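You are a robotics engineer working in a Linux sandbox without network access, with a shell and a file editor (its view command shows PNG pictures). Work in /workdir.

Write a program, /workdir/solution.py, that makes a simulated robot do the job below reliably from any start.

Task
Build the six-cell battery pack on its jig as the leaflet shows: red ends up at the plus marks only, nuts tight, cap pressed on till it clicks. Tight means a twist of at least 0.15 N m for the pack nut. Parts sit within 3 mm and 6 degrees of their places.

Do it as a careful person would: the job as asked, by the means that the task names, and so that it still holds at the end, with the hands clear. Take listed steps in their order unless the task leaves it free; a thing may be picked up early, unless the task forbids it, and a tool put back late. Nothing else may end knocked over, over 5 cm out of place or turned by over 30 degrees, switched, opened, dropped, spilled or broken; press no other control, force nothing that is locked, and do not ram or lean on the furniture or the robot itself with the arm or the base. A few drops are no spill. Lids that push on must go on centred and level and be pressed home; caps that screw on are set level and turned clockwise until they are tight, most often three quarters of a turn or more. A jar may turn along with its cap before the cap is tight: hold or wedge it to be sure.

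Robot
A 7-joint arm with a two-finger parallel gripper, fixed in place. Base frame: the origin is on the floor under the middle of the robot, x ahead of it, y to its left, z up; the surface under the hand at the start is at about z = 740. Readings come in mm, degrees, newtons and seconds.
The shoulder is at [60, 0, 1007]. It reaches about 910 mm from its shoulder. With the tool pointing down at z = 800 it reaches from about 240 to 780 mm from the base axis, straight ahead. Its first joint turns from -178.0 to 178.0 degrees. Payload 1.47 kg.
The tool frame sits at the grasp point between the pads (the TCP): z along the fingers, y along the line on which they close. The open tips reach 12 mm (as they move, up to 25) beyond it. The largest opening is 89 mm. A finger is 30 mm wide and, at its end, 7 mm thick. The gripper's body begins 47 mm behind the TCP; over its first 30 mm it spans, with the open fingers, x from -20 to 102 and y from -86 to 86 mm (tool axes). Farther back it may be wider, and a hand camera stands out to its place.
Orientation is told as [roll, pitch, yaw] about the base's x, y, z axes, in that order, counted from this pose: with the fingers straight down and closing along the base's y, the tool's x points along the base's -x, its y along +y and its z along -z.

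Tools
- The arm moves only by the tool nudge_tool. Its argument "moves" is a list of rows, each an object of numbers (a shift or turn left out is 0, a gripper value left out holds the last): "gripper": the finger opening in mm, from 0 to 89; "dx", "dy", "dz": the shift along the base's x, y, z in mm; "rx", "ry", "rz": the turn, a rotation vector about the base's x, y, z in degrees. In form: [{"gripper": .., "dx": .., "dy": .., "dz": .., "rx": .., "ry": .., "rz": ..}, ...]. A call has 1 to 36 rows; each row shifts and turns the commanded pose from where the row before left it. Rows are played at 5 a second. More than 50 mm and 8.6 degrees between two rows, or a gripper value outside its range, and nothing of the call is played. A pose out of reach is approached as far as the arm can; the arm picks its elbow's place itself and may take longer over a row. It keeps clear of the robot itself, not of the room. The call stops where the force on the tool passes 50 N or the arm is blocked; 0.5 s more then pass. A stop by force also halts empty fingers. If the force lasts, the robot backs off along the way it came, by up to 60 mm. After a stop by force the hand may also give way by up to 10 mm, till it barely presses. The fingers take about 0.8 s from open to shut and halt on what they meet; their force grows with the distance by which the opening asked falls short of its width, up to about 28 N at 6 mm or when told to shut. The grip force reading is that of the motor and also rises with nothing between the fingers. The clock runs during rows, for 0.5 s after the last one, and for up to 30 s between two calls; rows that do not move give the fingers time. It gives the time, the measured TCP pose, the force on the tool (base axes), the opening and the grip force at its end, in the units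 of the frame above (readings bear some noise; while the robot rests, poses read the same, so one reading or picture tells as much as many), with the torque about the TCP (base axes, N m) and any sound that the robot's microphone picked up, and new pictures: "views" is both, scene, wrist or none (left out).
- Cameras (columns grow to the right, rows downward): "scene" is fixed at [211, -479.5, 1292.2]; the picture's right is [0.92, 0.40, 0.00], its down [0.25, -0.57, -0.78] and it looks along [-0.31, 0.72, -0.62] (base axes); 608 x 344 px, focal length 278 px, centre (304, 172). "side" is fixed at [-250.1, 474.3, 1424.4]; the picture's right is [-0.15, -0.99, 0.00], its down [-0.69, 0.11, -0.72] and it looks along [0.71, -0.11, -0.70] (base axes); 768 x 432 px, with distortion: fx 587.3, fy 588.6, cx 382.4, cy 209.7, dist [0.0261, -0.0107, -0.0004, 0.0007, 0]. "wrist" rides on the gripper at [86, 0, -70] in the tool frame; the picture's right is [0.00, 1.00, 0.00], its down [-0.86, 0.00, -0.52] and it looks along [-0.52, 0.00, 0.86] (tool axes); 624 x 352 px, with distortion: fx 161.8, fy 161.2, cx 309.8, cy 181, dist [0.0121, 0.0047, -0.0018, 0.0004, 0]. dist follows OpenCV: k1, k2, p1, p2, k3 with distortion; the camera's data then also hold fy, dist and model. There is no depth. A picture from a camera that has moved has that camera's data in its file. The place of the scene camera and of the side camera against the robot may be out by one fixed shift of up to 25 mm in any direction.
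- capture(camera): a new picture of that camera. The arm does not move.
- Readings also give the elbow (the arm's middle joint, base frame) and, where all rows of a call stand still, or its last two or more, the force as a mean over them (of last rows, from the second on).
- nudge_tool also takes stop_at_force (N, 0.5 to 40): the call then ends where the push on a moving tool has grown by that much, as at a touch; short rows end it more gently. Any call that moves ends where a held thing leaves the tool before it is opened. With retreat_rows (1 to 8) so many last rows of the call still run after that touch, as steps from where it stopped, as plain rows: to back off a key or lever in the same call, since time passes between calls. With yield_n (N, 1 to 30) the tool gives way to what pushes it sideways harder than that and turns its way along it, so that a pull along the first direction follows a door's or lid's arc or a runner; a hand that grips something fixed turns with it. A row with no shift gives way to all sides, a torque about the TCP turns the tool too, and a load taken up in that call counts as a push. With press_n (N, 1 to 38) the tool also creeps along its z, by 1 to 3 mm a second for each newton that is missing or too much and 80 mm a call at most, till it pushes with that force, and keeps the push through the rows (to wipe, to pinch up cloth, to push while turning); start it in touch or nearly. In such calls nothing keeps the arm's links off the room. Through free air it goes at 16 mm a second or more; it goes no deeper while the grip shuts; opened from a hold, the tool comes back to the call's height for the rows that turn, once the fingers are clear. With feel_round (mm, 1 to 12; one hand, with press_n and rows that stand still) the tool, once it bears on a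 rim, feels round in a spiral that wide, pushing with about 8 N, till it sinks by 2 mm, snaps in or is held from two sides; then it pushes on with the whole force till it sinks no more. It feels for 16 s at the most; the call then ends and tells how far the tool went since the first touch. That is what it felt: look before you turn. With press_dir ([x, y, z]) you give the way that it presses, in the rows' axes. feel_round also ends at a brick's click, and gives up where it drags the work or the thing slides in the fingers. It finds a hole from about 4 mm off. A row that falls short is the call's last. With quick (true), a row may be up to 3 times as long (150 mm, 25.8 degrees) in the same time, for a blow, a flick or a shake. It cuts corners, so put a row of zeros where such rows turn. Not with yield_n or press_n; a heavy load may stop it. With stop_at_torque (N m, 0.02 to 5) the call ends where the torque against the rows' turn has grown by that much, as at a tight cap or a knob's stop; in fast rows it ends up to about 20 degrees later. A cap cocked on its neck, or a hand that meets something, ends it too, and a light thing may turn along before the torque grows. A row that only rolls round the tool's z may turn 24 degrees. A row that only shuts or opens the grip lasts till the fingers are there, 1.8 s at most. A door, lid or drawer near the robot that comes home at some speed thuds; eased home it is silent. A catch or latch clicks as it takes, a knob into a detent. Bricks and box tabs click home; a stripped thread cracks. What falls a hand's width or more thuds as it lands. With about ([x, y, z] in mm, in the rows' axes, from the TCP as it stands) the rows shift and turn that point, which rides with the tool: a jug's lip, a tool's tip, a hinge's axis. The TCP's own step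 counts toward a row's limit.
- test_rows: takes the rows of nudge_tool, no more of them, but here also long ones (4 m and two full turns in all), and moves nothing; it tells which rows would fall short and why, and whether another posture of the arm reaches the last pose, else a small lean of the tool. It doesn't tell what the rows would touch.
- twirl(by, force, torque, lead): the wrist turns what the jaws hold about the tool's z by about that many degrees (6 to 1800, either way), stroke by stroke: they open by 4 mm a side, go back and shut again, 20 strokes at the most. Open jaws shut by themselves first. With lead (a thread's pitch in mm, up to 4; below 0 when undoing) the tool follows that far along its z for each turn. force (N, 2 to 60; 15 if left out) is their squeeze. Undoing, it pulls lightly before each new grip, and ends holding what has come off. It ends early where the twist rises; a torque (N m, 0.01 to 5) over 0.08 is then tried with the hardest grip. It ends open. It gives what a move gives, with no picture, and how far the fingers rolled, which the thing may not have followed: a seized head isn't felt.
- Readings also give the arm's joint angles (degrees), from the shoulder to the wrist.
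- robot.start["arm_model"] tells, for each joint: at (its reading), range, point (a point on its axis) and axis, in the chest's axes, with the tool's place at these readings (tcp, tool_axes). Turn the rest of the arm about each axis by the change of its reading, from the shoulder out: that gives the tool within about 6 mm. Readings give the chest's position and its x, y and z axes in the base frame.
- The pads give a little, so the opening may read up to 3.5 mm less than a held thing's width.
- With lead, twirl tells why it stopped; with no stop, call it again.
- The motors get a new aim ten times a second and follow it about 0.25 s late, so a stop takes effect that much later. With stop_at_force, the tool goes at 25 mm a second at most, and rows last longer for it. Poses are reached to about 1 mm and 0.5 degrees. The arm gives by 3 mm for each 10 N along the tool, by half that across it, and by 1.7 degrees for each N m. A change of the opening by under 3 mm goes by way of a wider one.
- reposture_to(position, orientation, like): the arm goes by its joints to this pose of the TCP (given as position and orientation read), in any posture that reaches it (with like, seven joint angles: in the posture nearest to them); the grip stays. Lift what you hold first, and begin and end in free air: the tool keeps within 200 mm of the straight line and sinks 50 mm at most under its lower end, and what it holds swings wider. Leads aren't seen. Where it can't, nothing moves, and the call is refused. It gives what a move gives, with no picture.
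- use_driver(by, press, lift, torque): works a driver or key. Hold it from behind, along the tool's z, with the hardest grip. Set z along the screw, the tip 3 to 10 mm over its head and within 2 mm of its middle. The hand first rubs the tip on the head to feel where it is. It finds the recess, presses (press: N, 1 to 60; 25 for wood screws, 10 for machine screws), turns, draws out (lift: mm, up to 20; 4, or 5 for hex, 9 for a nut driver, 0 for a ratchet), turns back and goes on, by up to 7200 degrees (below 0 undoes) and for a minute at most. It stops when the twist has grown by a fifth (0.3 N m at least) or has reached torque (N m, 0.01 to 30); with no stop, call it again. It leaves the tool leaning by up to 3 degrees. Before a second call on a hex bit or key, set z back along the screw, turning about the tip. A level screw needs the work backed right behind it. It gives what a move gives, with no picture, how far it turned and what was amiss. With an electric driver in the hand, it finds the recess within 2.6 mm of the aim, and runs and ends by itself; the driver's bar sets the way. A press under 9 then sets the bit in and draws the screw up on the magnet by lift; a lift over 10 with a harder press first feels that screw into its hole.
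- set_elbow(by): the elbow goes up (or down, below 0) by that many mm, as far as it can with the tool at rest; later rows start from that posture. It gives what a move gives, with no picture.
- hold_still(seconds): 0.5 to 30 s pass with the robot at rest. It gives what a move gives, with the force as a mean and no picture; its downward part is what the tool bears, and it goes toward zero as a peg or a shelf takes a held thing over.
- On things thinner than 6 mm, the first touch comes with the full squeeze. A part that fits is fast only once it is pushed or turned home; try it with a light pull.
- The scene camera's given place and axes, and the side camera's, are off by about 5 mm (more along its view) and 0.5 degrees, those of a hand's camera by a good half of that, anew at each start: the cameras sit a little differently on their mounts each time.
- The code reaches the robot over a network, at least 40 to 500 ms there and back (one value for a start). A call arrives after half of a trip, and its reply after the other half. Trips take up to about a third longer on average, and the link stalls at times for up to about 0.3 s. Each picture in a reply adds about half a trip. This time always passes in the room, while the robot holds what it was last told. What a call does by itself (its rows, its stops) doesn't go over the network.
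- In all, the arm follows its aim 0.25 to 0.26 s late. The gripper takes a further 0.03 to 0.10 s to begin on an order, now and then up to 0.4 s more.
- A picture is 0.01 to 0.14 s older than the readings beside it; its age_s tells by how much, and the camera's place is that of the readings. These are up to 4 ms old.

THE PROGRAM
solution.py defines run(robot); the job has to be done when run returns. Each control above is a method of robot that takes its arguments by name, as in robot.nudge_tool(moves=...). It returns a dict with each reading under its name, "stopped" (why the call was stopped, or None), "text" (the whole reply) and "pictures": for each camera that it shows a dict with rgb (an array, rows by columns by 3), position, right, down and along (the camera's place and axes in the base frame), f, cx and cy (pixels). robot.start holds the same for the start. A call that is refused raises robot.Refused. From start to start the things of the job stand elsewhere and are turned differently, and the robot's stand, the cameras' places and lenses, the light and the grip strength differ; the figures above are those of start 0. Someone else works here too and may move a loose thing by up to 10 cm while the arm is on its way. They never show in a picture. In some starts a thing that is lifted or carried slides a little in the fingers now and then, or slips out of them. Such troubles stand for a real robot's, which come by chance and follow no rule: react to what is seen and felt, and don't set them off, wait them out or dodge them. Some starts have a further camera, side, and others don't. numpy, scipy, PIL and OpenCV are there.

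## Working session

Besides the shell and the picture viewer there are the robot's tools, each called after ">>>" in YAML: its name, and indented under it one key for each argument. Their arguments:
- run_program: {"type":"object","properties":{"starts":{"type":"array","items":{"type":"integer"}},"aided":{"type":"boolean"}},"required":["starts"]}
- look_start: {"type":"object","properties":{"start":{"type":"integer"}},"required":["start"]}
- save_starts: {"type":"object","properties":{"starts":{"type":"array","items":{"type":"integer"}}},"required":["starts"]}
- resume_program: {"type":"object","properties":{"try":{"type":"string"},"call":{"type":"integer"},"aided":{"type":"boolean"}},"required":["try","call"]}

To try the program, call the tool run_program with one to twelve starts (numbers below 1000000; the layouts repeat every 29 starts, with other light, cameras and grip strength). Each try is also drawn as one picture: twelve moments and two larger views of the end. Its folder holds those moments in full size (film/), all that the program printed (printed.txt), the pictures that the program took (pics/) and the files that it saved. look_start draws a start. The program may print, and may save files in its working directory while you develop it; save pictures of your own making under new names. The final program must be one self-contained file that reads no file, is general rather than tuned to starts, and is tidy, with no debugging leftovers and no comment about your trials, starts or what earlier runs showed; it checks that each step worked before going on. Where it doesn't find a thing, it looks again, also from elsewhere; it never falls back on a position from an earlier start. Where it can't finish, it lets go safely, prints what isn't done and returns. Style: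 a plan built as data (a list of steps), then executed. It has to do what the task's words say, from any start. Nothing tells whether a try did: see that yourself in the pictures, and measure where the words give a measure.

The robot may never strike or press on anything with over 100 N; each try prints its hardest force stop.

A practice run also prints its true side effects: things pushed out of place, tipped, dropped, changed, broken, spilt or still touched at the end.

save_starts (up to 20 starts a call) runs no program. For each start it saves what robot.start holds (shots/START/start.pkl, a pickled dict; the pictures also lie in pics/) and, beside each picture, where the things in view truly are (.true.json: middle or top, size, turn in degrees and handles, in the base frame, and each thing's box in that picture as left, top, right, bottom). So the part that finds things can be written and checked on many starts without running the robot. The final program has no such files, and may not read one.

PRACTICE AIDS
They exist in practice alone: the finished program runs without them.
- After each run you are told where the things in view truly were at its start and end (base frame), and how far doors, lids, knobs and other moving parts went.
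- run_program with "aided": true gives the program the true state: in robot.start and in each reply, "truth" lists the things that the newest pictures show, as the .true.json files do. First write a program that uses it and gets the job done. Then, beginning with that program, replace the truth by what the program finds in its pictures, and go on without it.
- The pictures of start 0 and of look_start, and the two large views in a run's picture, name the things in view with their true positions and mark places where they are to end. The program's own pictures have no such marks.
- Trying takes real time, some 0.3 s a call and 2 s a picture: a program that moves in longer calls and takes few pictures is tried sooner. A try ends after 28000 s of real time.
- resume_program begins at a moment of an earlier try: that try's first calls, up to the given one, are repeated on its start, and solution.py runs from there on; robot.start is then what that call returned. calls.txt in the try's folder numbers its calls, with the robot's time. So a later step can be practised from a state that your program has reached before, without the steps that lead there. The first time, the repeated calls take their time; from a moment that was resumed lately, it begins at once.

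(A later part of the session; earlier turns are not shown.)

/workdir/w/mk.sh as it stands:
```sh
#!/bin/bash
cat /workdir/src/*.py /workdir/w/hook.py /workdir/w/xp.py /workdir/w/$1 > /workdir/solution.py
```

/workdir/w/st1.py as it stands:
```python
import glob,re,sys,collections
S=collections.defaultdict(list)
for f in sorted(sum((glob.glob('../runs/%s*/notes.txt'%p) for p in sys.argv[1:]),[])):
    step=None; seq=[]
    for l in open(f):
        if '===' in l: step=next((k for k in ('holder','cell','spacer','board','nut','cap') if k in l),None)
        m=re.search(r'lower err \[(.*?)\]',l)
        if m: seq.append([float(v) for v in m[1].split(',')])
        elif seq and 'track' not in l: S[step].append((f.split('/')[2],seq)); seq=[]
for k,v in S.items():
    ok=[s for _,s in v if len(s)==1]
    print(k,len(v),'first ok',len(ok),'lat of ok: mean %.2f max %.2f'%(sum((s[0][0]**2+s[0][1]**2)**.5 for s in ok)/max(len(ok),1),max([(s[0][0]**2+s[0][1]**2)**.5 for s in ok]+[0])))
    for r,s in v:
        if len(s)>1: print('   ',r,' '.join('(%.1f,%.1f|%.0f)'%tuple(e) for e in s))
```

```bash
cd /workdir; cat src/i_builder.py; cat w/t19.py; cat w/hook.py w/xp.py
```

```text
# ---------------------------------------------------------------- the job

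# Heights in the holder's frame: where each part's origin ends, and how far over that it first meets the pack.
SEATS = {CELL: (SLOT_FLOOR + 35, 22.0), SPACER: (SHOULDER, 25.0), BOARD: (SLOT_FLOOR + 70, 13.0), NUT: (81.4, 5.6), CAP: (80.0, 10.5)}
NUT_HOME = SEATS[BOARD][0] + BOARD_TOP
PITCH, TWIST, LEAST_TWIST = 0.8, 0.24, 0.17
FLIP = pose(R=spin(X, 180))


class Builder(Handler):
    """The steps of the leaflet. Each one raises Trouble unless it has seen or felt that it worked."""

    def __init__(self, robot):
        super().__init__(robot)
        self.marks, self.parts, self.turned = None, {}, {}

    @property
    def pack(self):
        return self.bench.all(HOLDER)[0].T

    def take_stock(self):
        self.find_jig()
        self.survey()

    def next_part(self, shape, merit=lambda thing: thing.score):
        self.settle_doubts()
        found = self.bench.all(shape, False)
        return max(found, key=merit) if found else next(thing for thing in self.bench.missing if thing.shape is shape)

    def sits(self, thing, goal, photos, felt=False):
        """Whether the photos show the thing at the goal, where its height may have been felt; if so, it counts as placed."""
        seen, blockers = Thing(thing.shape, goal), solids_of(self.bench.others(thing))
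        wanted = seen.middle
        fit([seen], photos, [Prior(goal, (2, 2, 0.1), (0.3, 0.3, 1)) if felt else Prior(goal, 4, 5)], (3, 2, 2), [blockers])
        seen.score = score_of(seen, photos, blockers)[0]
        off = np.linalg.norm(seen.middle - wanted)
        lean = angle(seen.T[:3, 2], goal[:3, 2]) if thing.shape.round else gap(seen.T, goal)[1]
        self.log("sits", seen, off, lean)
        thing.placed = seen.score > 0.33 and off < 3 and lean < (2 if thing.shape.long else 8)
        if thing.placed:
            thing.T, thing.doubtful = goal, False
        return thing.placed

    def track_pack(self, photo, point):
        """Follows the pack, which has some play in the jig, as the photo shows it at the point; gives its shift."""
        placed = [thing for thing in self.bench.things if thing.placed]
        total, weights = np.zeros(3), 1.0
        for thing in [thing for thing in placed if thing.shape.long]:
            seen, blockers = Thing(thing.shape, thing.T), solids_of(self.bench.others(thing))
            spread = fit([seen], [photo], [Prior(thing.T, (1.5, 1.5, 0.05), (0.02, 0.02, 0.3))], (3, 2, 2), [blockers])
            weight = evidence(seen, [photo], blockers)[0] / (spread[:2].max() ** 2 + 0.04)
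            total, weights = total + weight * (apply(seen.T @ inverse(thing.T), point) - point), weights + weight
        shift = total / weights * (1, 1, 0)
        self.log("track", shift, weights)
        for thing in placed:
            thing.T = shifted(thing.T, shift)
        return shift

    def on_post(self, nut, goal):
        """Whether the held nut is round its post, and hasn't slid down beside it."""
        photo = self.photo()
        post = goal[:3, 3] + self.track_pack(photo, goal[:3, 3])
        fit([nut], [photo], [Prior(nut.T, (1.5, 1.5, 0.2), 3)], (3, 2, 2))
        self.log("on post", nut.T[:3, 3] - post)
        return np.linalg.norm((nut.T[:3, 3] - post)[:2]) < 3.2

    def install(self, thing, seat, entry, inspect=None, press=None):
        """Puts the thing on its seat, and sees that it sits there."""
        name = thing.shape.name
        goal = self.fetch(thing, lambda: [(0, seat @ twin) for twin in thing.shape.twins], inspect)
        for radius in (2, 2, 3, 3) if thing.shape is NUT else (3, 3, 4, 5):
            goal = shifted(goal, self.track_pack(self.hover(goal, entry), goal[:3, 3]))
            self.approach(goal, entry)
            if thing.shape not in (SPACER, BOARD) or self.thread(goal, entry):
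                short = self.work_in(goal, radius)
                if short < entry - 3 and (thing.shape is not NUT or self.on_post(thing, goal)):
                    break
            self.withdraw(20)
        else:
            self.mishaps.append(goal @ self.hold)
            raise Trouble(f"the {name} doesn't go in")
        if press:
            press()
        self.let_go()
        thing.T = goal
        if not (short < SEATED and self.sits(thing, goal, [self.photo()], True) or self.sits(thing, goal, self.look_at(thing))):
            raise Trouble(f"the {name} doesn't sit in its place")

    def seat(self, shape, x=0.0):
        return self.pack @ pose((x, 0, SEATS[shape][0]))

    def read_marks(self, holder, photos):
        """Turns the holder's frame so that the marks are on its -y side."""
        blockers = solids_of(self.bench.others(holder))
        for side in (None, -1, 1):
            if side:
                face = apply(holder.T, grid(SLOTS, [15.5 * side], [16]))
                photos = photos + self.look(face, 1, 72, holder, side * holder.T[:3, 1])
            front, back = (redness(holder, photos, side, blockers) for side in (-1, 1))
            self.log("marks", front, back)
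            for values, other, turn in ((front, back, 0), (back, front, 180)):
                if (values > 0.2).sum() >= 2 or side == 1 and (other < 0.1).sum() >= 4 and not (other > 0.2).any():
                    holder.T = holder.T @ level((0, 0, 0), turn)
                    return
        raise Trouble("the holder's marks can't be read")

    def place_holder(self):
        holder, seat = self.next_part(HOLDER), self.bench.jig.T @ pose((0, 0, JIG_TOP))
        self.install(holder, seat, 12.0, self.read_marks)
        photos = self.look(apply(seat, grid(SLOTS, [-15.5], [16])), 2, 72, holder, -seat[:3, 1])
        blockers = solids_of(self.bench.others(holder))
        holder.T = seat
        fit([holder], photos, [Prior(seat, (0.7, 0.7, 0.05), (0.02, 0.02, 0.4))], (2, 2), [blockers])
        marks = redness(holder, photos, -1, blockers)
        self.log("pack", inverse(seat) @ holder.T, marks)
        if np.isnan(marks).any() or (marks > 0.2).sum() != 3:
            holder.placed = False
            raise Trouble("three plus marks don't show on the arrow's side")
        self.marks = marks > 0.2

    def place_cell(self, plus, number):
        """The cell in that slot of those marked plus (red end up), or of the others (red end down)."""
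        x = np.array(SLOTS)[self.marks == plus][number]
        up = 1 if plus else -1
        cell = self.next_part(CELL, lambda cell: 300 * round(up * cell.T[2, 2]) - np.linalg.norm(cell.middle - self.pack[:3, 3]))
        self.install(cell, self.seat(CELL, x) @ (np.eye(4) if plus else FLIP), SEATS[CELL][1])

    def place_plate(self, shape):
        self.install(self.next_part(shape), self.seat(shape), SEATS[shape][1])

    def place_nut(self, post):
        nut = self.next_part(NUT)
        self.install(nut, self.seat(NUT, post), SEATS[NUT][1])
        self.parts[post], self.turned[post] = nut, 0.0

    def stand_over_nut(self, post):
        """The open fingers round the nut, with the tool on the post's axis."""
        arm, nut = self.arm, self.parts[post]
        height = max(SEATS[NUT][0] - PITCH * self.turned[post] / 360, NUT_HOME)
        nut.T = self.pack @ pose((post, 0, height))
        place = nut.T[:3, 3] + (tip_reach(2 * NUT_RADIUS) + NUT_COLLAR) * Z
        T = pose(place, hand_axes(self.kinematics.bearing(place)))
        if gap(arm.tool, T)[0] > 5:
            self.travel(shifted(T, 35 * Z), 2 * NUT_RADIUS + 14)
            arm.line(shifted(T, 14 * Z), 5, stop_at_force=4)
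        else:
            T = pose(place, swing(arm.tool[:3, 2], -Z) @ arm.tool[:3, :3])
        for _ in range(2):
            arm.line(T, 4, stop_at_force=4)
        if gap(arm.tool, T)[0] > 3:
            raise Trouble("the fingers don't get round the nut")

    def twirl(self, post, by):
        """Screws the nut on; gives the twist at which that ended early, or 0."""
        self.stand_over_nut(post)
        reply = self.arm.call("twirl", by=max(by, 30), force=20, torque=TWIST, lead=PITCH)
        self.arm.lose_aim()
        self.turned[post] += reply.get("fingers rolled", 0)
        self.log("twirl", reply)
        why = reply["stopped"] or ""
        if "hold nothing" in why:
            self.parts[post].placed = False
            raise Trouble("the nut isn't on its post")
        told = re.search(r"([\d.]+) N m", why)
        return TWIST if "torque asked for" in why else float(told[1]) if told else 0.0

    def resists(self, post):
        """Whether the nut withstands the least twist that counts as tight, in one slow turn of the hand."""
        arm = self.arm
        self.stand_over_nut(post)
        arm.grip(0, 2)
        free = arm.follow([pose(arm.aim[:3, 3], spin(Z, -turn) @ arm.aim[:3, :3]) for turn in np.arange(1, 31) * 1.5],
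                          stop_at_torque=LEAST_TWIST)
        why = arm.stopped
        self.log("resists", why)
        arm.grip(2 * NUT_RADIUS + 12, 2)
        arm.lose_aim()
        return not free and "torque" in why

    def run_down(self, post):
        """Screws the nut on till it is just clear of the board, which then still lies level."""
        wanted = (SEATS[NUT][0] - NUT_HOME - 0.8) / PITCH * 360
        for _ in range(4):
            if self.turned[post] > wanted - 30 or self.twirl(post, wanted - self.turned[post]):
                break
        self.withdraw()

    def tighten(self, post):
        full = (SEATS[NUT][0] - NUT_HOME) / PITCH * 360
        for _ in range(7):
            twist = self.twirl(post, min(max(full - self.turned[post], 0) + 400, 1800))
            if twist > LEAST_TWIST or (twist or self.turned[post] > full + 350) and self.resists(post):
                break
        else:
            raise Trouble("the nut doesn't get tight")
        self.withdraw()
        nut = self.parts[post]
        if not self.sits(nut, self.pack @ pose((post, 0, NUT_HOME)), self.look_at(nut)):
            raise Trouble("the nut is stiff but not down on the board")

    def find_opening(self, cap, photos):
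        """Turns the cap's frame so that its open end is at the bottom."""
        ends = {end: end * cap.T[:3, 2] for end in (1, -1) if end * cap.T[2, 2] > -0.5}
        for facing in ends.values():
            if len(ends) > 1:
                photos = photos + self.look(cap.middle[None], 1, 55, cap, facing)
        top, bottom = (np.nan_to_num(hollowness(cap, photos, end), nan=0.08) for end in (1, -1))
        self.log("opening", top, bottom)
        if top > bottom:
            cap.T = cap.T @ pose((0, 0, CAP_TOP)) @ FLIP

    def press_cap(self):
        arm = self.arm
        for force in (14, 20, 26):
            if "snap" not in arm.heard:
                arm.follow([arm.aim] * 8, press_n=force, press_dir=[0, 0, -1])
                self.log("press", force)
        if "snap" not in arm.heard:
            raise Trouble("the cap didn't click")

    def place_cap(self):
        board = self.bench.all(BOARD)[0]
        blockers = solids_of(self.bench.others(board))
        fit([board], self.look_at(board), [Prior(board.T, (0.7, 0.7, 0.2), (0.2, 0.1, 0.4))], (2, 2), [blockers])
        seat = level((*board.T[:2, 3], self.seat(CAP)[2, 3]), heading(board.T[:3, 0]))
        self.arm.heard = ""
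        self.install(self.next_part(CAP), seat, SEATS[CAP][1], self.find_opening, self.press_cap)


Step = namedtuple("Step", "text action arguments")

PLAN = [
    Step("find the jig and the parts", Builder.take_stock, ()),
    Step("put the holder in the jig", Builder.place_holder, ()),
    *(Step(f"put in cell {n + 1} with its red end up", Builder.place_cell, (True, n)) for n in range(3)),
    *(Step(f"put in cell {n + 1} with its red end down", Builder.place_cell, (False, n)) for n in range(3)),
    Step("put on the spacer", Builder.place_plate, (SPACER,)),
    Step("put on the contact board", Builder.place_plate, (BOARD,)),
    Step("put on the first nut", Builder.place_nut, (POSTS[0],)),
    Step("run the first nut down", Builder.run_down, (POSTS[0],)),
    Step("put on the second nut", Builder.place_nut, (POSTS[1],)),
    Step("tighten the second nut", Builder.tighten, (POSTS[1],)),
    Step("tighten the first nut", Builder.tighten, (POSTS[0],)),
    Step("make sure that the second nut is still tight", Builder.tighten, (POSTS[1],)),
    Step("press on the cap", Builder.place_cap, ()),
    Step("take the hand clear", Builder.stand_clear, ()),
]
ATTEMPTS = 7


def attempt(builder, step):
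    """Tries a step, and again after each trouble; tells whether it was done."""
    for _ in range(ATTEMPTS):
        try:
            step.action(builder, *step.arguments)
            return True
        except Trouble as trouble:
            print(f"Trying to {step.text}: {trouble}.")
        for remedy in (builder.recover, builder.recover, builder.abandon):
            try:
                remedy()
                break
            except Trouble as trouble:
                print(f"Freeing the hand: {trouble}.")
    return False


def build(builder):
    for number, step in enumerate(PLAN):
        builder.log("step", step.text)
        if not attempt(builder, step):
            attempt(builder, PLAN[-1])
            print("Not done: " + "; ".join(step.text for step in PLAN[number:-1]) + ".")
            return
    print("The pack is built.")
from dev import *
import time
def show(B,th,mv,t):
    print('   %.1fs'%(time.process_time()-t),'none' if mv is None else 'cost %.1f grasp %.1f w %.0f open %.0f tilt %.0f>%.0f part tilt %.0f>%.0f goal %s %s'%(mv.cost,mv.grasp.cost,mv.grasp.width,mv.grasp.opening,angle((mv.start@mv.grasp.hold)[:3,2],-Z),angle((mv.goal@mv.grasp.hold)[:3,2],-Z),tilt_of(mv.start),tilt_of(mv.goal),mv.goal[:3,3].round(),[b.shape.name for b in mv.blockers]))
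def rest(shape,up,xy,yaw):
    st=pose(R=spin(Z,yaw)@swing(up,Z)); return shifted(st,np.r_[np.array(xy)-apply(st,shape.middle)[:2],TABLE-apply(st,shape.skin)[:,2].min()])
def chain(B,th,seat,up=Z):
    for k in range(5):
        t=time.process_time(); mv=B.choose(th,[(0,seat@tw) for tw in th.shape.twins],B.loose(th))
        if mv: show(B,th,mv,t); return True
        for axis in sorted([*th.shape.ups,*th.shape.leans],key=lambda a:-a@up):
            mv=B.choose(th,B.free_places(th,axis,wanted=up),[],rough=True)
            if mv: break
        show(B,th,mv,t)
        if not mv: return False
        ups=th.shape.ups; u=ups[np.argmax(ups@axis+0.01*(ups@up))]
        if th.shape in(SPACER,BOARD) and axis@Z>0.5: u=Z
        if th.shape is BOARD and axis@Z<-0.5: u=axis
        T=turned(th.shape,mv.goal,swing(mv.goal[:3,:3]@u,Z)); th.T=T; th.T=shifted(T,sunk(th)*Z)
if __name__=='__main__':
    R='../runs/025_start34'
    for xy,up,yaw in (((635,336),-Z,0),((581,553),Y,-104),((560,470),Y,135),((300,420),-Z,0)):
        B=builder_at(R,400); nut=B.bench.all(NUT,False)[0]; nut.T=rest(NUT,up,xy,yaw); print('nut',xy,up); chain(B,nut,B.seat(NUT,82))
    for xy,up,yaw in (((600,420),-Z,0),((600,420),X,100),((600,420),Y,130),((600,420),Z,130)):
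        B=builder_at(R,400); th=B.bench.all(CAP,False)[0]; th.T=rest(CAP,up,xy,yaw); print('cap',xy,up); chain(B,th,B.seat(CAP))
    for xy,up,yaw in (((560,480),Y,-45),((560,480),spin(X,135)@Z,-45),((560,480),-Z,-45)):
        B=builder_at(R,296); th=B.bench.all(BOARD,False)[0]; th.T=rest(BOARD,up,xy,yaw); print('board',xy,up); chain(B,th,B.seat(BOARD))
    B=builder_at(R,275); th=B.bench.all(SPACER,False)[0]; th.T=rest(SPACER,Y,(560,480),-45); print('spacer'); chain(B,th,B.seat(SPACER))
    for up,yaw in ((Z,0),(Y,0),(Y,90),(Y,180),(Y,270)):
        B=builder_at(R,184); th=B.bench.all(CELL,False)[0]; th.T=rest(CELL,up,(560,480),yaw); print('cell',up,yaw); chain(B,th,B.seat(CELL,60)@FLIP,-Z)
    for up in (Z,Y,-Y):
        B=builder_at(R,30); th=B.bench.all(HOLDER)[0]; th.T=rest(HOLDER,up,(540,490),-45); print('holder',up); chain(B,th,B.bench.jig.T@pose((0,0,8)))


import pickle as _pickle
class Spy:
    """dev only: logs every call"""
    def __init__(s,robot):
        s._r=robot; s.start=robot.start; s.Refused=robot.Refused; s.log=[('start',robot.start)]; s.tag=''; s.verbose=False
    def __getattr__(s,name):
        f=getattr(s._r,name)
        def g(**k):
            r=f(**k); r['_call']=(name,{a:b for a,b in k.items() if a!='moves'},len(k.get('moves',[]))); s.log.append((s.tag,r))
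            if s.verbose and 'position' in r:
                std=('time_s','position','orientation','force','wrist_torque','gripper_width','grasp_force','joint angles','stopped','text','pictures','elbow','chest position','chest axes','truth','arm_model','_call','mean force',"joints allow a turn about the tool's z of")
                print('#%d'%(len(s.log)-1),s.tag,name[:5],r['time_s'],r['position'],r['orientation'],'F',r.get('mean force',r['force']),'T',r['wrist_torque'],'w',r['gripper_width'],r['grasp_force'],(r['stopped'] or '')[:70],{a:b for a,b in r.items() if a not in std} or '')
            return r
        return g
    def save(s): _pickle.dump(s.log,open('log.pkl','wb'))
def desc(T): return '%s yaw %.2f tilt %.2f'%(np.round(T[:3,3],2),heading(T[:3,0]),tilt_of(T))
def run(robot):
    spy=Spy(robot)
    try: experiment(spy)
    finally: spy.save()
NAMES={'cell holder':'holder','battery cell':'cell','cell spacer':'spacer','contact board':'board','pack nut':'nut','connector cap':'cap','cell stand':'cell stand','nut board':'nut tray','pack parts board':'parts tray'}
def versus(th,reply):
    c=[t for t in reply.get('truth',[]) if NAMES.get(t['name'])==th.shape.name]
    if not c: return '? tilt %.0f'%tilt_of(th.T)
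    t=min(c,key=lambda t:np.linalg.norm(th.middle-t['centre'])); d=th.middle-t['centre']
    if np.linalg.norm(d)>15: return 'FALSE'
    return 'd%s dyaw %.0f tilt %.0f/%d'%(np.round(d,1),wrap(heading(th.T[:3,0])-t['yaw']) if not th.shape.round else 0,tilt_of(th.T),t['tilt'])
def resume(spy,s=0,mount=((-0.03,0.65,5.15),(-0.10,-0.16,0.026))):
    import pickle
    st=pickle.load(open('/workdir/shots/%d/start.pkl'%s,'rb'))
    spy.start=dict(st,**{k:v for k,v in spy.start.items() if k!='pictures'})
    arm=Arm(spy)
    arm.lens.mount=pose(mount[0],Rotation.from_rotvec(mount[1],degrees=True).as_matrix())
    return arm
def tr(r,keys): return [(t['name'][:9],t['centre'],t['yaw'],t['tilt']) for t in r.get('truth',[]) if any(k in t['name'] for k in keys)]
def show(r,keys=('pack nut','contact','cap')): print('>>',' | '.join(l for l in r['text'].splitlines() if not l.startswith(('chest','elbow','truth','force','grasp_f'))),'\n   ',tr(r,keys))
```

```bash
cd /workdir/w; ./mk.sh b1.py; time python3 t19.py 2>&1 | cut -c1-170
```

```text
nut (635, 336) [-0. -0. -1.]
   3.2s cost 32.4 grasp 7.5 w 24 open 42 tilt 0>73 part tilt 180>107 goal [619. 483. 755.] []
   1.5s cost 21.2 grasp 6.6 w 24 open 42 tilt 19>78 part tilt 90>0 goal [543. 341. 829.] []
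nut (581, 553) [0. 1. 0.]
   1.9s cost 23.8 grasp 6.6 w 24 open 42 tilt 19>78 part tilt 90>0 goal [543. 341. 829.] []
nut (560, 470) [0. 1. 0.]
   3.0s cost 14.0 grasp 3.5 w 24 open 42 tilt 0>50 part tilt 90>40 goal [606. 436. 744.] []
   0.2s cost 1.8 grasp 0.5 w 24 open 42 tilt 0>0 part tilt 0>0 goal [543. 341. 829.] []
nut (300, 420) [-0. -0. -1.]
   5.0s cost 19.4 grasp 7.5 w 24 open 42 tilt 0>0 part tilt 180>180 goal [204. 460. 753.] []
   4.0s cost 7.0 grasp 4.5 w 24 open 42 tilt 0>0 part tilt 180>180 goal [204. 460. 753.] []
   4.2s cost 7.0 grasp 4.5 w 24 open 42 tilt 0>0 part tilt 180>180 goal [204. 460. 753.] []
   4.1s cost 7.0 grasp 4.5 w 24 open 42 tilt 0>0 part tilt 180>180 goal [204. 460. 753.] []
   4.2s cost 7.0 grasp 4.5 w 24 open 42 tilt 0>0 part tilt 180>180 goal [204. 460. 753.] []
cap (600, 420) [-0. -0. -1.]
   4.3s cost 20.3 grasp 5.5 w 22 open 40 tilt 0>60 part tilt 180>120 goal [608. 434. 754.] []
   0.3s cost 30.7 grasp 9.9 w 22 open 40 tilt 12>78 part tilt 90>0 goal [485. 399. 828.] []
cap (600, 420) [1. 0. 0.]
   0.9s cost 30.6 grasp 4.9 w 14 open 32 tilt 12>78 part tilt 90>0 goal [485. 399. 828.] []
cap (600, 420) [0. 1. 0.]
   1.9s cost 22.2 grasp 5.5 w 22 open 40 tilt 0>65 part tilt 90>25 goal [622. 482. 743.] []
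   0.5s cost 6.6 grasp 1.9 w 14 open 32 tilt 12>12 part tilt 0>0 goal [485. 399. 828.] []
cap (600, 420) [0. 0. 1.]
   0.2s cost 3.4 grasp 0.5 w 14 open 32 tilt 0>0 part tilt 0>0 goal [485. 399. 828.] []
board (560, 480) [0. 1. 0.]
   4.4s cost 13.8 grasp 6.5 w 3 open 21 tilt 0>40 part tilt 90>50 goal [208. 465. 751.] []
   0.4s cost 6.6 grasp 2.5 w 8 open 26 tilt 0>0 part tilt 0>0 goal [485. 400. 822.] []
board (560, 480) [ 0.         -0.70710678 -0.70710678]
   18.4s none
board (560, 480) [-0. -0. -1.]
   15.6s cost 12.3 grasp 6.5 w 30 open 48 tilt 0>0 part tilt 180>180 goal [204. 460. 756.] []
   17.1s cost 9.9 grasp 6.5 w 30 open 48 tilt 0>0 part tilt 180>180 goal [204. 460. 756.] []
   16.2s cost 9.9 grasp 6.5 w 30 open 48 tilt 0>0 part tilt 180>180 goal [204. 460. 756.] []
   15.9s cost 9.9 grasp 6.5 w 30 open 48 tilt 0>0 part tilt 180>180 goal [204. 460. 756.] []
   16.1s cost 9.9 grasp 6.5 w 30 open 48 tilt 0>0 part tilt 180>180 goal [204. 460. 756.] []
spacer
   3.4s cost 12.8 grasp 6.5 w 10 open 28 tilt 0>35 part tilt 90>55 goal [206. 464. 752.] []
   0.4s cost 5.4 grasp 3.5 w 30 open 48 tilt 0>0 part tilt 0>0 goal [485. 400. 810.] []
cell [0. 0. 1.] 0
   1.4s cost 16.4 grasp 5.3 w 21 open 39 tilt 65>25 part tilt 0>90 goal [204. 461. 750.] []
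   1.0s cost 16.6 grasp 5.3 w 21 open 39 tilt 25>65 part tilt 90>180 goal [527. 357. 787.] []
cell [0. 1. 0.] 0
   2.1s cost 27.5 grasp 7.9 w 21 open 39 tilt 19>78 part tilt 90>180 goal [527. 357. 787.] []
cell [0. 1. 0.] 90
   1.9s cost 22.9 grasp 8.3 w 21 open 39 tilt 29>65 part tilt 90>180 goal [527. 357. 787.] []
cell [0. 1. 0.] 180
   2.8s cost 26.9 grasp 6.6 w 21 open 39 tilt 19>78 part tilt 90>180 goal [527. 357. 787.] []
cell [0. 1. 0.] 270
   2.0s cost 24.6 grasp 6.6 w 21 open 39 tilt 19>78 part tilt 90>180 goal [527. 357. 787.] []
holder [0. 0. 1.]
   0.7s cost 6.5 grasp 1.9 w 30 open 48 tilt 12>12 part tilt 0>0 goal [484. 400. 748.] []
holder [0. 1. 0.]
   4.7s cost 27.9 grasp 6.5 w 26 open 44 tilt 0>52 part tilt 90>38 goal [818. 320. 749.] []
   13.3s none
holder [-0. -1. -0.]
   5.4s cost 23.2 grasp 6.5 w 26 open 44 tilt 0>52 part tilt 90>38 goal [771. 337. 749.] []
   12.7s none
real	3m35.778s
user	3m18.669s
sys	0m3.373s
```

>>> run_program:
  starts: [12,13,15,16,17,18,20,21]
  aided: true

```text
start 12: the program ran to its end; ended at 1005 s after 380 calls; force stops 0; side effects: none; picture: runs/029_start12/film.png
truly, at the start (base frame, mm): 
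truly, at the end (base frame, mm): cell holder middle [378.0, 434.0, 791.0], turned -45.0 degrees; battery cell middle [421.0, 392.0, 787.0], turned 12.0 degrees; battery cell middle [404.0, 409.0, 787.0], turned 21.0 degrees; battery cell middle [336.0, 477.0, 787.0], turned -2.0 degrees; battery cell middle [387.0, 426.0, 787.0], turned 80.0 degrees; battery cell middle [370.0, 443.0, 787.0], turned 50.0 degrees; battery cell middle [353.0, 460.0, 787.0], turned 16.0 degrees; cell spacer middle [379.0, 434.0, 815.0], turned -45.0 degrees; contact board middle [379.0, 435.0, 830.0], turned -45.0 degrees; pack nut middle [320.0, 492.0, 831.0], turned -58.0 degrees; pack nut middle [436.0, 376.0, 831.0], turned 44.0 degrees; connector cap middle [379.0, 435.0, 835.0], turned 135.0 degrees; pack parts board middle [300.0, 346.0, 747.0], turned -47.0 degrees; cell stand middle [217.0, 529.0, 750.0], turned -44.0 degrees; nut board middle [489.0, 288.0, 747.0], turned -45.0 degrees; battery pack leaflet middle [561.0, 683.0, 873.0], turned -43.0 degrees
The pack is built.

start 13: the program ran to its end; ended at 1002 s after 380 calls; force stops 0; side effects: none; picture: runs/029_start13/film.png
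truly, at the start (base frame, mm): 
truly, at the end (base frame, mm): cell holder middle [425.0, -160.0, 791.0], turned -90.0 degrees; battery cell middle [425.0, -220.0, 787.0], turned -156.0 degrees; battery cell middle [425.0, -147.0, 787.0], turned 56.0 degrees; battery cell middle [425.0, -196.0, 787.0], turned 119.0 degrees; battery cell middle [425.0, -172.0, 787.0], turned 178.0 degrees; battery cell middle [425.0, -100.0, 787.0], turned -113.0 degrees; battery cell middle [425.0, -123.0, 787.0], turned -172.0 degrees; cell spacer middle [425.0, -160.0, 815.0], turned -90.0 degrees; contact board middle [426.0, -160.0, 830.0], turned -90.0 degrees; pack nut middle [425.0, -78.0, 831.0], turned -135.0 degrees; pack nut middle [425.0, -242.0, 831.0], turned -49.0 degrees; connector cap middle [426.0, -160.0, 835.0], turned 90.0 degrees; pack parts board middle [291.0, -145.0, 747.0], turned -89.0 degrees; nut board middle [400.0, -342.0, 747.0], turned -90.0 degrees; battery pack leaflet middle [703.0, -32.0, 873.0], turned -80.0 degrees; cell stand middle [361.0, 72.0, 750.0], turned -83.0 degrees
The pack is built.

start 15: the program ran to its end; ended at 1018 s after 372 calls; force stops 0; side effects: none; picture: runs/029_start15/film.png
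truly, at the start (base frame, mm): cell holder middle [480.0, 433.0, 783.0], turned 136.0 degrees; battery cell middle [218.0, 433.0, 780.0], turned -50.0 degrees; battery cell middle [195.0, 338.0, 775.0], turned -48.0 degrees; battery cell middle [161.0, 477.0, 775.0], turned 80.0 degrees; battery cell middle [292.0, 427.0, 780.0], turned -50.0 degrees; battery cell middle [333.0, 548.0, 775.0], turned -17.0 degrees; battery cell middle [331.0, 461.0, 780.0], turned -50.0 degrees; cell spacer middle [375.0, 291.0, 760.0], turned -45.0 degrees; contact board middle [332.0, 247.0, 763.0], turned -45.0 degrees; pack nut middle [494.0, 258.0, 748.0], turned -54.0 degrees; pack nut middle [549.0, 292.0, 748.0], turned -81.0 degrees; connector cap middle [444.0, 144.0, 748.0], turned -82.0 degrees; pack parts board middle [354.0, 269.0, 747.0], turned -45.0 degrees; cell stand middle [275.0, 447.0, 750.0], turned -50.0 degrees; nut board middle [560.0, 218.0, 747.0], turned -45.0 degrees
truly, at the end (base frame, mm): cell holder middle [449.0, 365.0, 791.0], turned -45.0 degrees; battery cell middle [491.0, 323.0, 787.0], turned -148.0 degrees; battery cell middle [440.0, 373.0, 787.0], turned -128.0 degrees; battery cell middle [474.0, 339.0, 787.0], turned -15.0 degrees; battery cell middle [457.0, 356.0, 787.0], turned -155.0 degrees; battery cell middle [406.0, 407.0, 787.0], turned 52.0 degrees; battery cell middle [423.0, 390.0, 787.0], turned 5.0 degrees; cell spacer middle [449.0, 365.0, 815.0], turned -45.0 degrees; contact board middle [449.0, 365.0, 830.0], turned -45.0 degrees; pack nut middle [507.0, 307.0, 831.0], turned -69.0 degrees; pack nut middle [391.0, 423.0, 831.0], turned -8.0 degrees; connector cap middle [449.0, 365.0, 835.0], turned 135.0 degrees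; pack parts board middle [354.0, 269.0, 747.0], turned -45.0 degrees; cell stand middle [274.0, 446.0, 750.0], turned -50.0 degrees; nut board middle [560.0, 218.0, 747.0], turned -45.0 degrees; battery pack leaflet middle [631.0, 568.0, 873.0], turned -52.0 degrees
The pack is built.

start 16: the program ran to its end; ended at 1004 s after 365 calls; force stops 0; side effects: none; picture: runs/029_start16/film.png
truly, at the start (base frame, mm): cell holder middle [582.0, -68.0, 783.0], turned 69.0 degrees; battery cell middle [386.0, 141.0, 780.0], turned -109.0 degrees; battery cell middle [369.0, 92.0, 780.0], turned -109.0 degrees; battery cell middle [435.0, 124.0, 780.0], turned -109.0 degrees; battery cell middle [418.0, 75.0, 780.0], turned -109.0 degrees; battery cell middle [605.0, 99.0, 775.0], turned 22.0 degrees; battery cell middle [467.0, 58.0, 780.0], turned -109.0 degrees; cell spacer middle [361.0, -133.0, 760.0], turned -94.0 degrees; contact board middle [306.0, -177.0, 761.0], turned -97.0 degrees; pack nut middle [503.0, -348.0, 746.0], turned 154.0 degrees; pack nut middle [615.0, -277.0, 746.0], turned -25.0 degrees; connector cap middle [331.0, -341.0, 748.0], turned -113.0 degrees; nut board middle [450.0, -292.0, 747.0], turned -90.0 degrees; pack parts board middle [330.0, -131.0, 747.0], turned -94.0 degrees; yellow propeller middle [470.0, -468.0, 750.0], turned -92.0 degrees; yellow motor arm middle [395.0, -468.0, 770.0], turned -90.0 degrees
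truly, at the end (base frame, mm): cell holder middle [475.0, -110.0, 791.0], turned -90.0 degrees; battery cell middle [475.0, -170.0, 787.0], turned 132.0 degrees; battery cell middle [475.0, -50.0, 787.0], turned 174.0 degrees; battery cell middle [475.0, -98.0, 787.0], turned 166.0 degrees; battery cell middle [475.0, -122.0, 787.0], turned -172.0 degrees; battery cell middle [475.0, -146.0, 787.0], turned -49.0 degrees; battery cell middle [475.0, -74.0, 787.0], turned 155.0 degrees; cell spacer middle [475.0, -110.0, 815.0], turned -90.0 degrees; contact board middle [476.0, -110.0, 830.0], turned -90.0 degrees; pack nut middle [475.0, -28.0, 831.0], turned -146.0 degrees; pack nut middle [475.0, -192.0, 831.0], turned -68.0 degrees; connector cap middle [476.0, -110.0, 835.0], turned -90.0 degrees; pack parts board middle [330.0, -131.0, 747.0], turned -94.0 degrees; nut board middle [450.0, -292.0, 747.0], turned -90.0 degrees; cell stand middle [427.0, 99.0, 750.0], turned -109.0 degrees; battery pack leaflet middle [776.0, -130.0, 873.0], turned -99.0 degrees
The pack is built.

start 17: the program ran to its end; ended at 1194 s after 443 calls; force stops 0; side effects: none; picture: runs/029_start17/film.png
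truly, at the start (base frame, mm): cell holder middle [562.0, 479.0, 783.0], turned -40.0 degrees; battery cell middle [313.0, 462.0, 780.0], turned -45.0 degrees; battery cell middle [295.0, 331.0, 775.0], turned -52.0 degrees; battery cell middle [415.0, 604.0, 775.0], turned 38.0 degrees; battery cell middle [386.0, 462.0, 780.0], turned -45.0 degrees; battery cell middle [468.0, 556.0, 775.0], turned 135.0 degrees; battery cell middle [423.0, 499.0, 780.0], turned -45.0 degrees; cell spacer middle [456.0, 290.0, 760.0], turned -44.0 degrees; contact board middle [456.0, 207.0, 762.0], turned 132.0 degrees; pack nut middle [656.0, 326.0, 746.0], turned -133.0 degrees; pack nut middle [774.0, 399.0, 746.0], turned 120.0 degrees; connector cap middle [574.0, 101.0, 748.0], turned -139.0 degrees; black plug middle [230.0, 598.0, 747.0], turned -45.0 degrees; yellow plug middle [208.0, 647.0, 747.0], turned -45.0 degrees
truly, at the end (base frame, mm): cell holder middle [519.0, 364.0, 791.0], turned -45.0 degrees; battery cell middle [562.0, 322.0, 787.0], turned -97.0 degrees; battery cell middle [511.0, 373.0, 787.0], turned -118.0 degrees; battery cell middle [545.0, 339.0, 787.0], turned 61.0 degrees; battery cell middle [494.0, 390.0, 787.0], turned -174.0 degrees; battery cell middle [477.0, 407.0, 787.0], turned 33.0 degrees; battery cell middle [528.0, 356.0, 787.0], turned -147.0 degrees; cell spacer middle [519.0, 365.0, 815.0], turned -45.0 degrees; contact board middle [520.0, 365.0, 830.0], turned -45.0 degrees; pack nut middle [461.0, 422.0, 831.0], turned -58.0 degrees; pack nut middle [577.0, 306.0, 831.0], turned -25.0 degrees; connector cap middle [520.0, 365.0, 835.0], turned 135.0 degrees; pack parts board middle [435.0, 267.0, 747.0], turned -44.0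 degrees; nut board middle [631.0, 218.0, 747.0], turned -45.0 degrees; cell stand middle [368.0, 481.0, 750.0], turned -45.0 degrees; battery pack leaflet middle [631.0, 663.0, 873.0], turned -43.0 degrees
Trying to press on the cap: the cap didn't click.
The pack is built.

start 18: the program ran to its end; ended at 1042 s after 371 calls; force stops 0; side effects: none; picture: runs/029_start18/film.png
truly, at the start (base frame, mm): cell holder middle [507.0, 549.0, 783.0], turned 124.0 degrees; battery cell middle [251.0, 606.0, 780.0], turned -61.0 degrees; battery cell middle [197.0, 565.0, 775.0], turned -14.0 degrees; battery cell middle [170.0, 470.0, 775.0], turned 94.0 degrees; battery cell middle [321.0, 585.0, 780.0], turned -61.0 degrees; battery cell middle [104.0, 642.0, 775.0], turned 152.0 degrees; battery cell middle [367.0, 610.0, 780.0], turned -61.0 degrees; cell spacer middle [330.0, 375.0, 760.0], turned -48.0 degrees; contact board middle [284.0, 333.0, 763.0], turned -48.0 degrees; pack nut middle [441.0, 381.0, 748.0], turned 4.0 degrees; pack nut middle [645.0, 416.0, 746.0], turned -78.0 degrees; connector cap middle [484.0, 279.0, 754.0], turned 87.0 degrees; red motor arm middle [564.0, 115.0, 770.0], turned -45.0 degrees; yellow motor arm middle [610.0, 161.0, 770.0], turned -45.0 degrees; pack parts board middle [307.0, 354.0, 747.0], turned -48.0 degrees; nut board middle [537.0, 341.0, 747.0], turned -36.0 degrees
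truly, at the end (base frame, mm): cell holder middle [413.0, 470.0, 791.0], turned -45.0 degrees; battery cell middle [456.0, 428.0, 787.0], turned -4.0 degrees; battery cell middle [371.0, 513.0, 787.0], turned 47.0 degrees; battery cell middle [405.0, 479.0, 787.0], turned 118.0 degrees; battery cell middle [388.0, 496.0, 787.0], turned 13.0 degrees; battery cell middle [439.0, 445.0, 787.0], turned 178.0 degrees; battery cell middle [422.0, 462.0, 787.0], turned 5.0 degrees; cell spacer middle [413.0, 471.0, 815.0], turned -45.0 degrees; contact board middle [414.0, 471.0, 830.0], turned -45.0 degrees; pack nut middle [471.0, 412.0, 831.0], turned -124.0 degrees; pack nut middle [355.0, 528.0, 831.0], turned -49.0 degrees; connector cap middle [414.0, 471.0, 835.0], turned 135.0 degrees; pack parts board middle [307.0, 354.0, 747.0], turned -48.0 degrees; cell stand middle [308.0, 608.0, 750.0], turned -61.0 degrees; nut board middle [537.0, 341.0, 747.0], turned -36.0 degrees; battery pack leaflet middle [686.0, 627.0, 873.0], turned -43.0 degrees
The pack is built.

start 20: the program ran to its end; ended at 1176 s after 399 calls; force stops 0; side effects: none; picture: runs/029_start20/film.png
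truly, at the start (base frame, mm): cell holder middle [581.0, 468.0, 783.0], turned -59.0 degrees; battery cell middle [301.0, 520.0, 780.0], turned -62.0 degrees; battery cell middle [326.0, 474.0, 780.0], turned -62.0 degrees; battery cell middle [357.0, 585.0, 775.0], turned -89.0 degrees; battery cell middle [372.0, 499.0, 780.0], turned -62.0 degrees; battery cell middle [500.0, 611.0, 775.0], turned -116.0 degrees; battery cell middle [417.0, 524.0, 780.0], turned -62.0 degrees; cell spacer middle [462.0, 278.0, 760.0], turned -51.0 degrees; contact board middle [322.0, 367.0, 757.0], turned 124.0 degrees; pack nut middle [736.0, 235.0, 746.0], turned -34.0 degrees; pack nut middle [512.0, 396.0, 754.0], turned -97.0 degrees; connector cap middle [508.0, 121.0, 748.0], turned 168.0 degrees; red motor arm middle [670.0, 9.0, 770.0], turned -45.0 degrees; pack parts board middle [437.0, 259.0, 747.0], turned -51.0 degrees; nut board middle [631.0, 218.0, 747.0], turned -45.0 degrees; yellow motor arm middle [716.0, 55.0, 770.0], turned -45.0 degrees
truly, at the end (base frame, mm): cell holder middle [520.0, 364.0, 791.0], turned -45.0 degrees; battery cell middle [562.0, 322.0, 787.0], turned -156.0 degrees; battery cell middle [477.0, 407.0, 787.0], turned -96.0 degrees; battery cell middle [545.0, 339.0, 787.0], turned -43.0 degrees; battery cell middle [528.0, 356.0, 787.0], turned -166.0 degrees; battery cell middle [511.0, 373.0, 787.0], turned 173.0 degrees; battery cell middle [495.0, 390.0, 787.0], turned -89.0 degrees; cell spacer middle [520.0, 364.0, 815.0], turned -45.0 degrees; contact board middle [520.0, 365.0, 830.0], turned -45.0 degrees; pack nut middle [462.0, 422.0, 831.0], turned 20.0 degrees; pack nut middle [578.0, 306.0, 831.0], turned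 94.0 degrees; connector cap middle [520.0, 365.0, 835.0], turned 135.0 degrees; pack parts board middle [437.0, 259.0, 747.0], turned -51.0 degrees; nut board middle [631.0, 218.0, 747.0], turned -45.0 degrees; battery pack leaflet middle [777.0, 507.0, 873.0], turned -43.0 degrees; cell stand middle [359.0, 522.0, 750.0], turned -62.0 degrees
The pack is built.

start 21: the program ran to its end; ended at 972 s after 364 calls; force stops 0; side effects: none; picture: runs/029_start21/film.png
truly, at the start (base frame, mm): cell holder middle [510.0, 509.0, 783.0], turned -49.0 degrees; battery cell middle [321.0, 461.0, 780.0], turned -44.0 degrees; battery cell middle [337.0, 346.0, 775.0], turned 133.0 degrees; battery cell middle [274.0, 513.0, 775.0], turned -147.0 degrees; battery cell middle [395.0, 462.0, 780.0], turned -44.0 degrees; battery cell middle [323.0, 568.0, 775.0], turned 153.0 degrees; battery cell middle [431.0, 500.0, 780.0], turned -44.0 degrees; cell spacer middle [454.0, 273.0, 760.0], turned -48.0 degrees; contact board middle [420.0, 178.0, 755.0], turned 135.0 degrees; pack nut middle [575.0, 238.0, 746.0], turned 57.0 degrees; pack nut middle [685.0, 340.0, 746.0], turned -9.0 degrees; connector cap middle [565.0, 100.0, 748.0], turned 98.0 degrees; pack parts board middle [432.0, 252.0, 747.0], turned -48.0 degrees; cell stand middle [376.0, 480.0, 750.0], turned -44.0 degrees
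truly, at the end (base frame, mm): cell holder middle [520.0, 364.0, 791.0], turned -45.0 degrees; battery cell middle [562.0, 322.0, 787.0], turned -155.0 degrees; battery cell middle [477.0, 407.0, 787.0], turned 34.0 degrees; battery cell middle [545.0, 339.0, 787.0], turned 126.0 degrees; battery cell middle [494.0, 390.0, 787.0], turned -148.0 degrees; battery cell middle [511.0, 373.0, 787.0], turned 105.0 degrees; battery cell middle [528.0, 356.0, 787.0], turned -149.0 degrees; cell spacer middle [519.0, 365.0, 815.0], turned -45.0 degrees; contact board middle [520.0, 365.0, 830.0], turned -45.0 degrees; pack nut middle [462.0, 423.0, 831.0], turned 162.0 degrees; pack nut middle [577.0, 306.0, 831.0], turned -125.0 degrees; connector cap middle [520.0, 365.0, 835.0], turned -45.0 degrees; pack parts board middle [432.0, 252.0, 747.0], turned -48.0 degrees; cell stand middle [376.0, 480.0, 750.0], turned -44.0 degrees; nut board middle [631.0, 218.0, 747.0], turned -45.0 degrees; battery pack leaflet middle [712.0, 578.0, 873.0], turned -62.0 degrees
The pack is built.
```

```bash
cd /workdir; cat w/nt.sh; grep -n "press on the cap" runs/029_start17/notes.txt; sed -n '/=== press on the cap/,$p' runs/029_start17/notes.txt | cut -c1-220; cd w; python3 st1.py 029 | tail -40
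```

```text
#!/bin/bash
# compact notes: nt.sh RUN FROM TO [exclude-regex]
awk -v a=${2:-0} -v b=${3:-99999} '{n=substr($1,2)+0; if(n>=a&&n<=b)print}' /workdir/runs/$1/notes.txt | grep -v -E "${4:-zzzz}" | sed -e 's/\.0\([],]\)/\1/g' -e 's/, /,/g' -e 's/ dyaw 0//g' -e 's/ blockers \[\]//' -e 's/; the commanded.*//' -e 's/Trying to [^:]*: //' | cut -c1-170
141:#372 t1032 === press on the cap
155:#402 t1112 !! Trying to press on the cap: the cap didn't click.
#372 t1032 === press on the cap
#382 t1053 examine cap at [575.0, 101.0, 748.0]: 0.76/0.68 [575.0, 102.0, 748.0] d[ 0.7  0.6 -0. ] dyaw -180 tilt 0/0
#382 t1053 opening -0.09 0.08
#382 t1053 move cost 3.1 grasp 0.5 open 32 tilt 0>0 blockers [] goal [520.0, 366.0, 828.0]
#384 t1059 standoff 0.83/49
#387 t1063 gripped w 13.8 F [0.8, -0.6, 0.3]
#391 t1070 hold 0.21>0.27 d [0.8, 0.0, 3.9] r [0.0, -26.5, -0.0] w 13.8 truth d[ 1.  -0.8 -4. ] dyaw -180 tilt 26/0
#391 t1070 track [0.17, 0.32, -0.0] 18.22
#395 t1076 lower err [1.0, 1.1, 10.8] F [0.0, 0.3, 0.2]
#397 t1087 lower err [-3.3, 2.2, 2.7] F [0.0, -0.7, 1.8]
#399 t1106 lower err [-2.0, -1.6, 1.7] F [0.9, 0.7, 1.6]
#400 t1108 press 14 F [-2.6, -2.2, 12.09] z 858.6 heard 
#401 t1110 press 20 F [-3.35, -3.09, 19.14] z 857.9 heard 
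#402 t1112 press 26 F [-4.61, -5.21, 23.81] z 853.8 heard 
#402 t1112 !! Trying to press on the cap: the cap didn't click.
#404 t1114 hold 0.28>0.30 d [-1.4, 0.0, 2.6] r [0.0, -0.0, -0.0] w 13.8 truth d[ 0.8 -1.4 -8.8] dyaw -179 tilt 2/16
#406 t1121 hold 0.04>0.19 d [-2.5, 0.0, 4.9] r [0.0, -0.0, -0.0] w 13.8 truth d[  0.6   1.1 -14.7] dyaw -179 tilt 1/16
#410 t1127 lower err [1.7, 1.2, -8.0] F [0.5, -0.1, 0.7]
#424 t1157 examine cap at [242.0, 426.0, 740.0]: 0.74/0.67 [243.0, 427.0, 748.0] d[0.2 1.3 0.2] dyaw -180 tilt 0/0
#424 t1157 opening -0.08 0.08
#424 t1157 move cost 3.0 grasp 0.5 open 32 tilt 0>0 blockers [] goal [520.0, 365.0, 828.0]
#426 t1163 standoff 0.86/49
#429 t1168 gripped w 13.7 F [-0.5, 0.5, 0.5]
#433 t1175 hold 0.13>0.28 d [-0.0, -0.0, -1.0] r [-0.0, 0.0, 0.0] w 13.7 truth d[ 1.1 -1.   1.1] dyaw 179 tilt 0/0
#433 t1175 track [-0.02, -0.09, -0.0] 24.87
#437 t1180 lower err [1.9, 0.8, 12.4] F [0.1, 0.1, 0.3]
#439 t1189 lower err [-0.0, -1.5, 0.3] F [1.7, 0.2, 0.8]
#442 t1192 sits 0.84 off 0.2 lean 0.1 d[0.5 0.2 0.8] dyaw -180 tilt 0/0
#442 t1192 === take the hand clear
#443 t1194 !! The pack is built.
#443 t1194 cpu 92.75
holder 9 first ok 8 lat of ok: mean 0.62 max 0.85
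    029_start18 (0.2,-0.1|10) (0.2,-0.1|0)
cell 48 first ok 44 lat of ok: mean 0.59 max 1.21
    029_start17 (1.6,0.8|14) (0.2,-1.2|-10)
    029_start17 (0.8,0.1|22) (-1.0,-2.7|0)
    029_start17 (-0.2,2.1|22) (-0.5,-0.4|0)
    029_start17 (-0.5,1.0|22) (-1.8,-2.6|1)
spacer 8 first ok 3 lat of ok: mean 0.62 max 0.91
    029_start13 (-0.6,0.0|13) (-0.6,1.4|0)
    029_start15 (0.5,0.4|10) (1.0,0.1|-1)
    029_start17 (0.7,-0.2|14) (0.0,1.5|1)
    029_start18 (0.6,-0.7|14) (-0.1,0.2|0)
    029_start20 (0.5,-0.1|14) (-0.4,1.2|1)
board 8 first ok 8 lat of ok: mean 0.56 max 0.78
nut 16 first ok 13 lat of ok: mean 0.97 max 2.25
    029_start12 (-0.3,0.9|3) (0.0,0.9|1)
    029_start18 (-0.1,0.7|4) (1.2,0.4|-7)
    029_start20 (-1.7,0.3|5) (1.4,0.7|-0)
cap 10 first ok 7 lat of ok: mean 0.76 max 2.08
    029_start12 (-0.6,0.8|11) (1.2,-0.7|-1)
    029_start17 (1.0,1.1|11) (-3.3,2.2|3) (-2.0,-1.6|2)
    029_start17 (1.9,0.8|12) (-0.0,-1.5|0)
```

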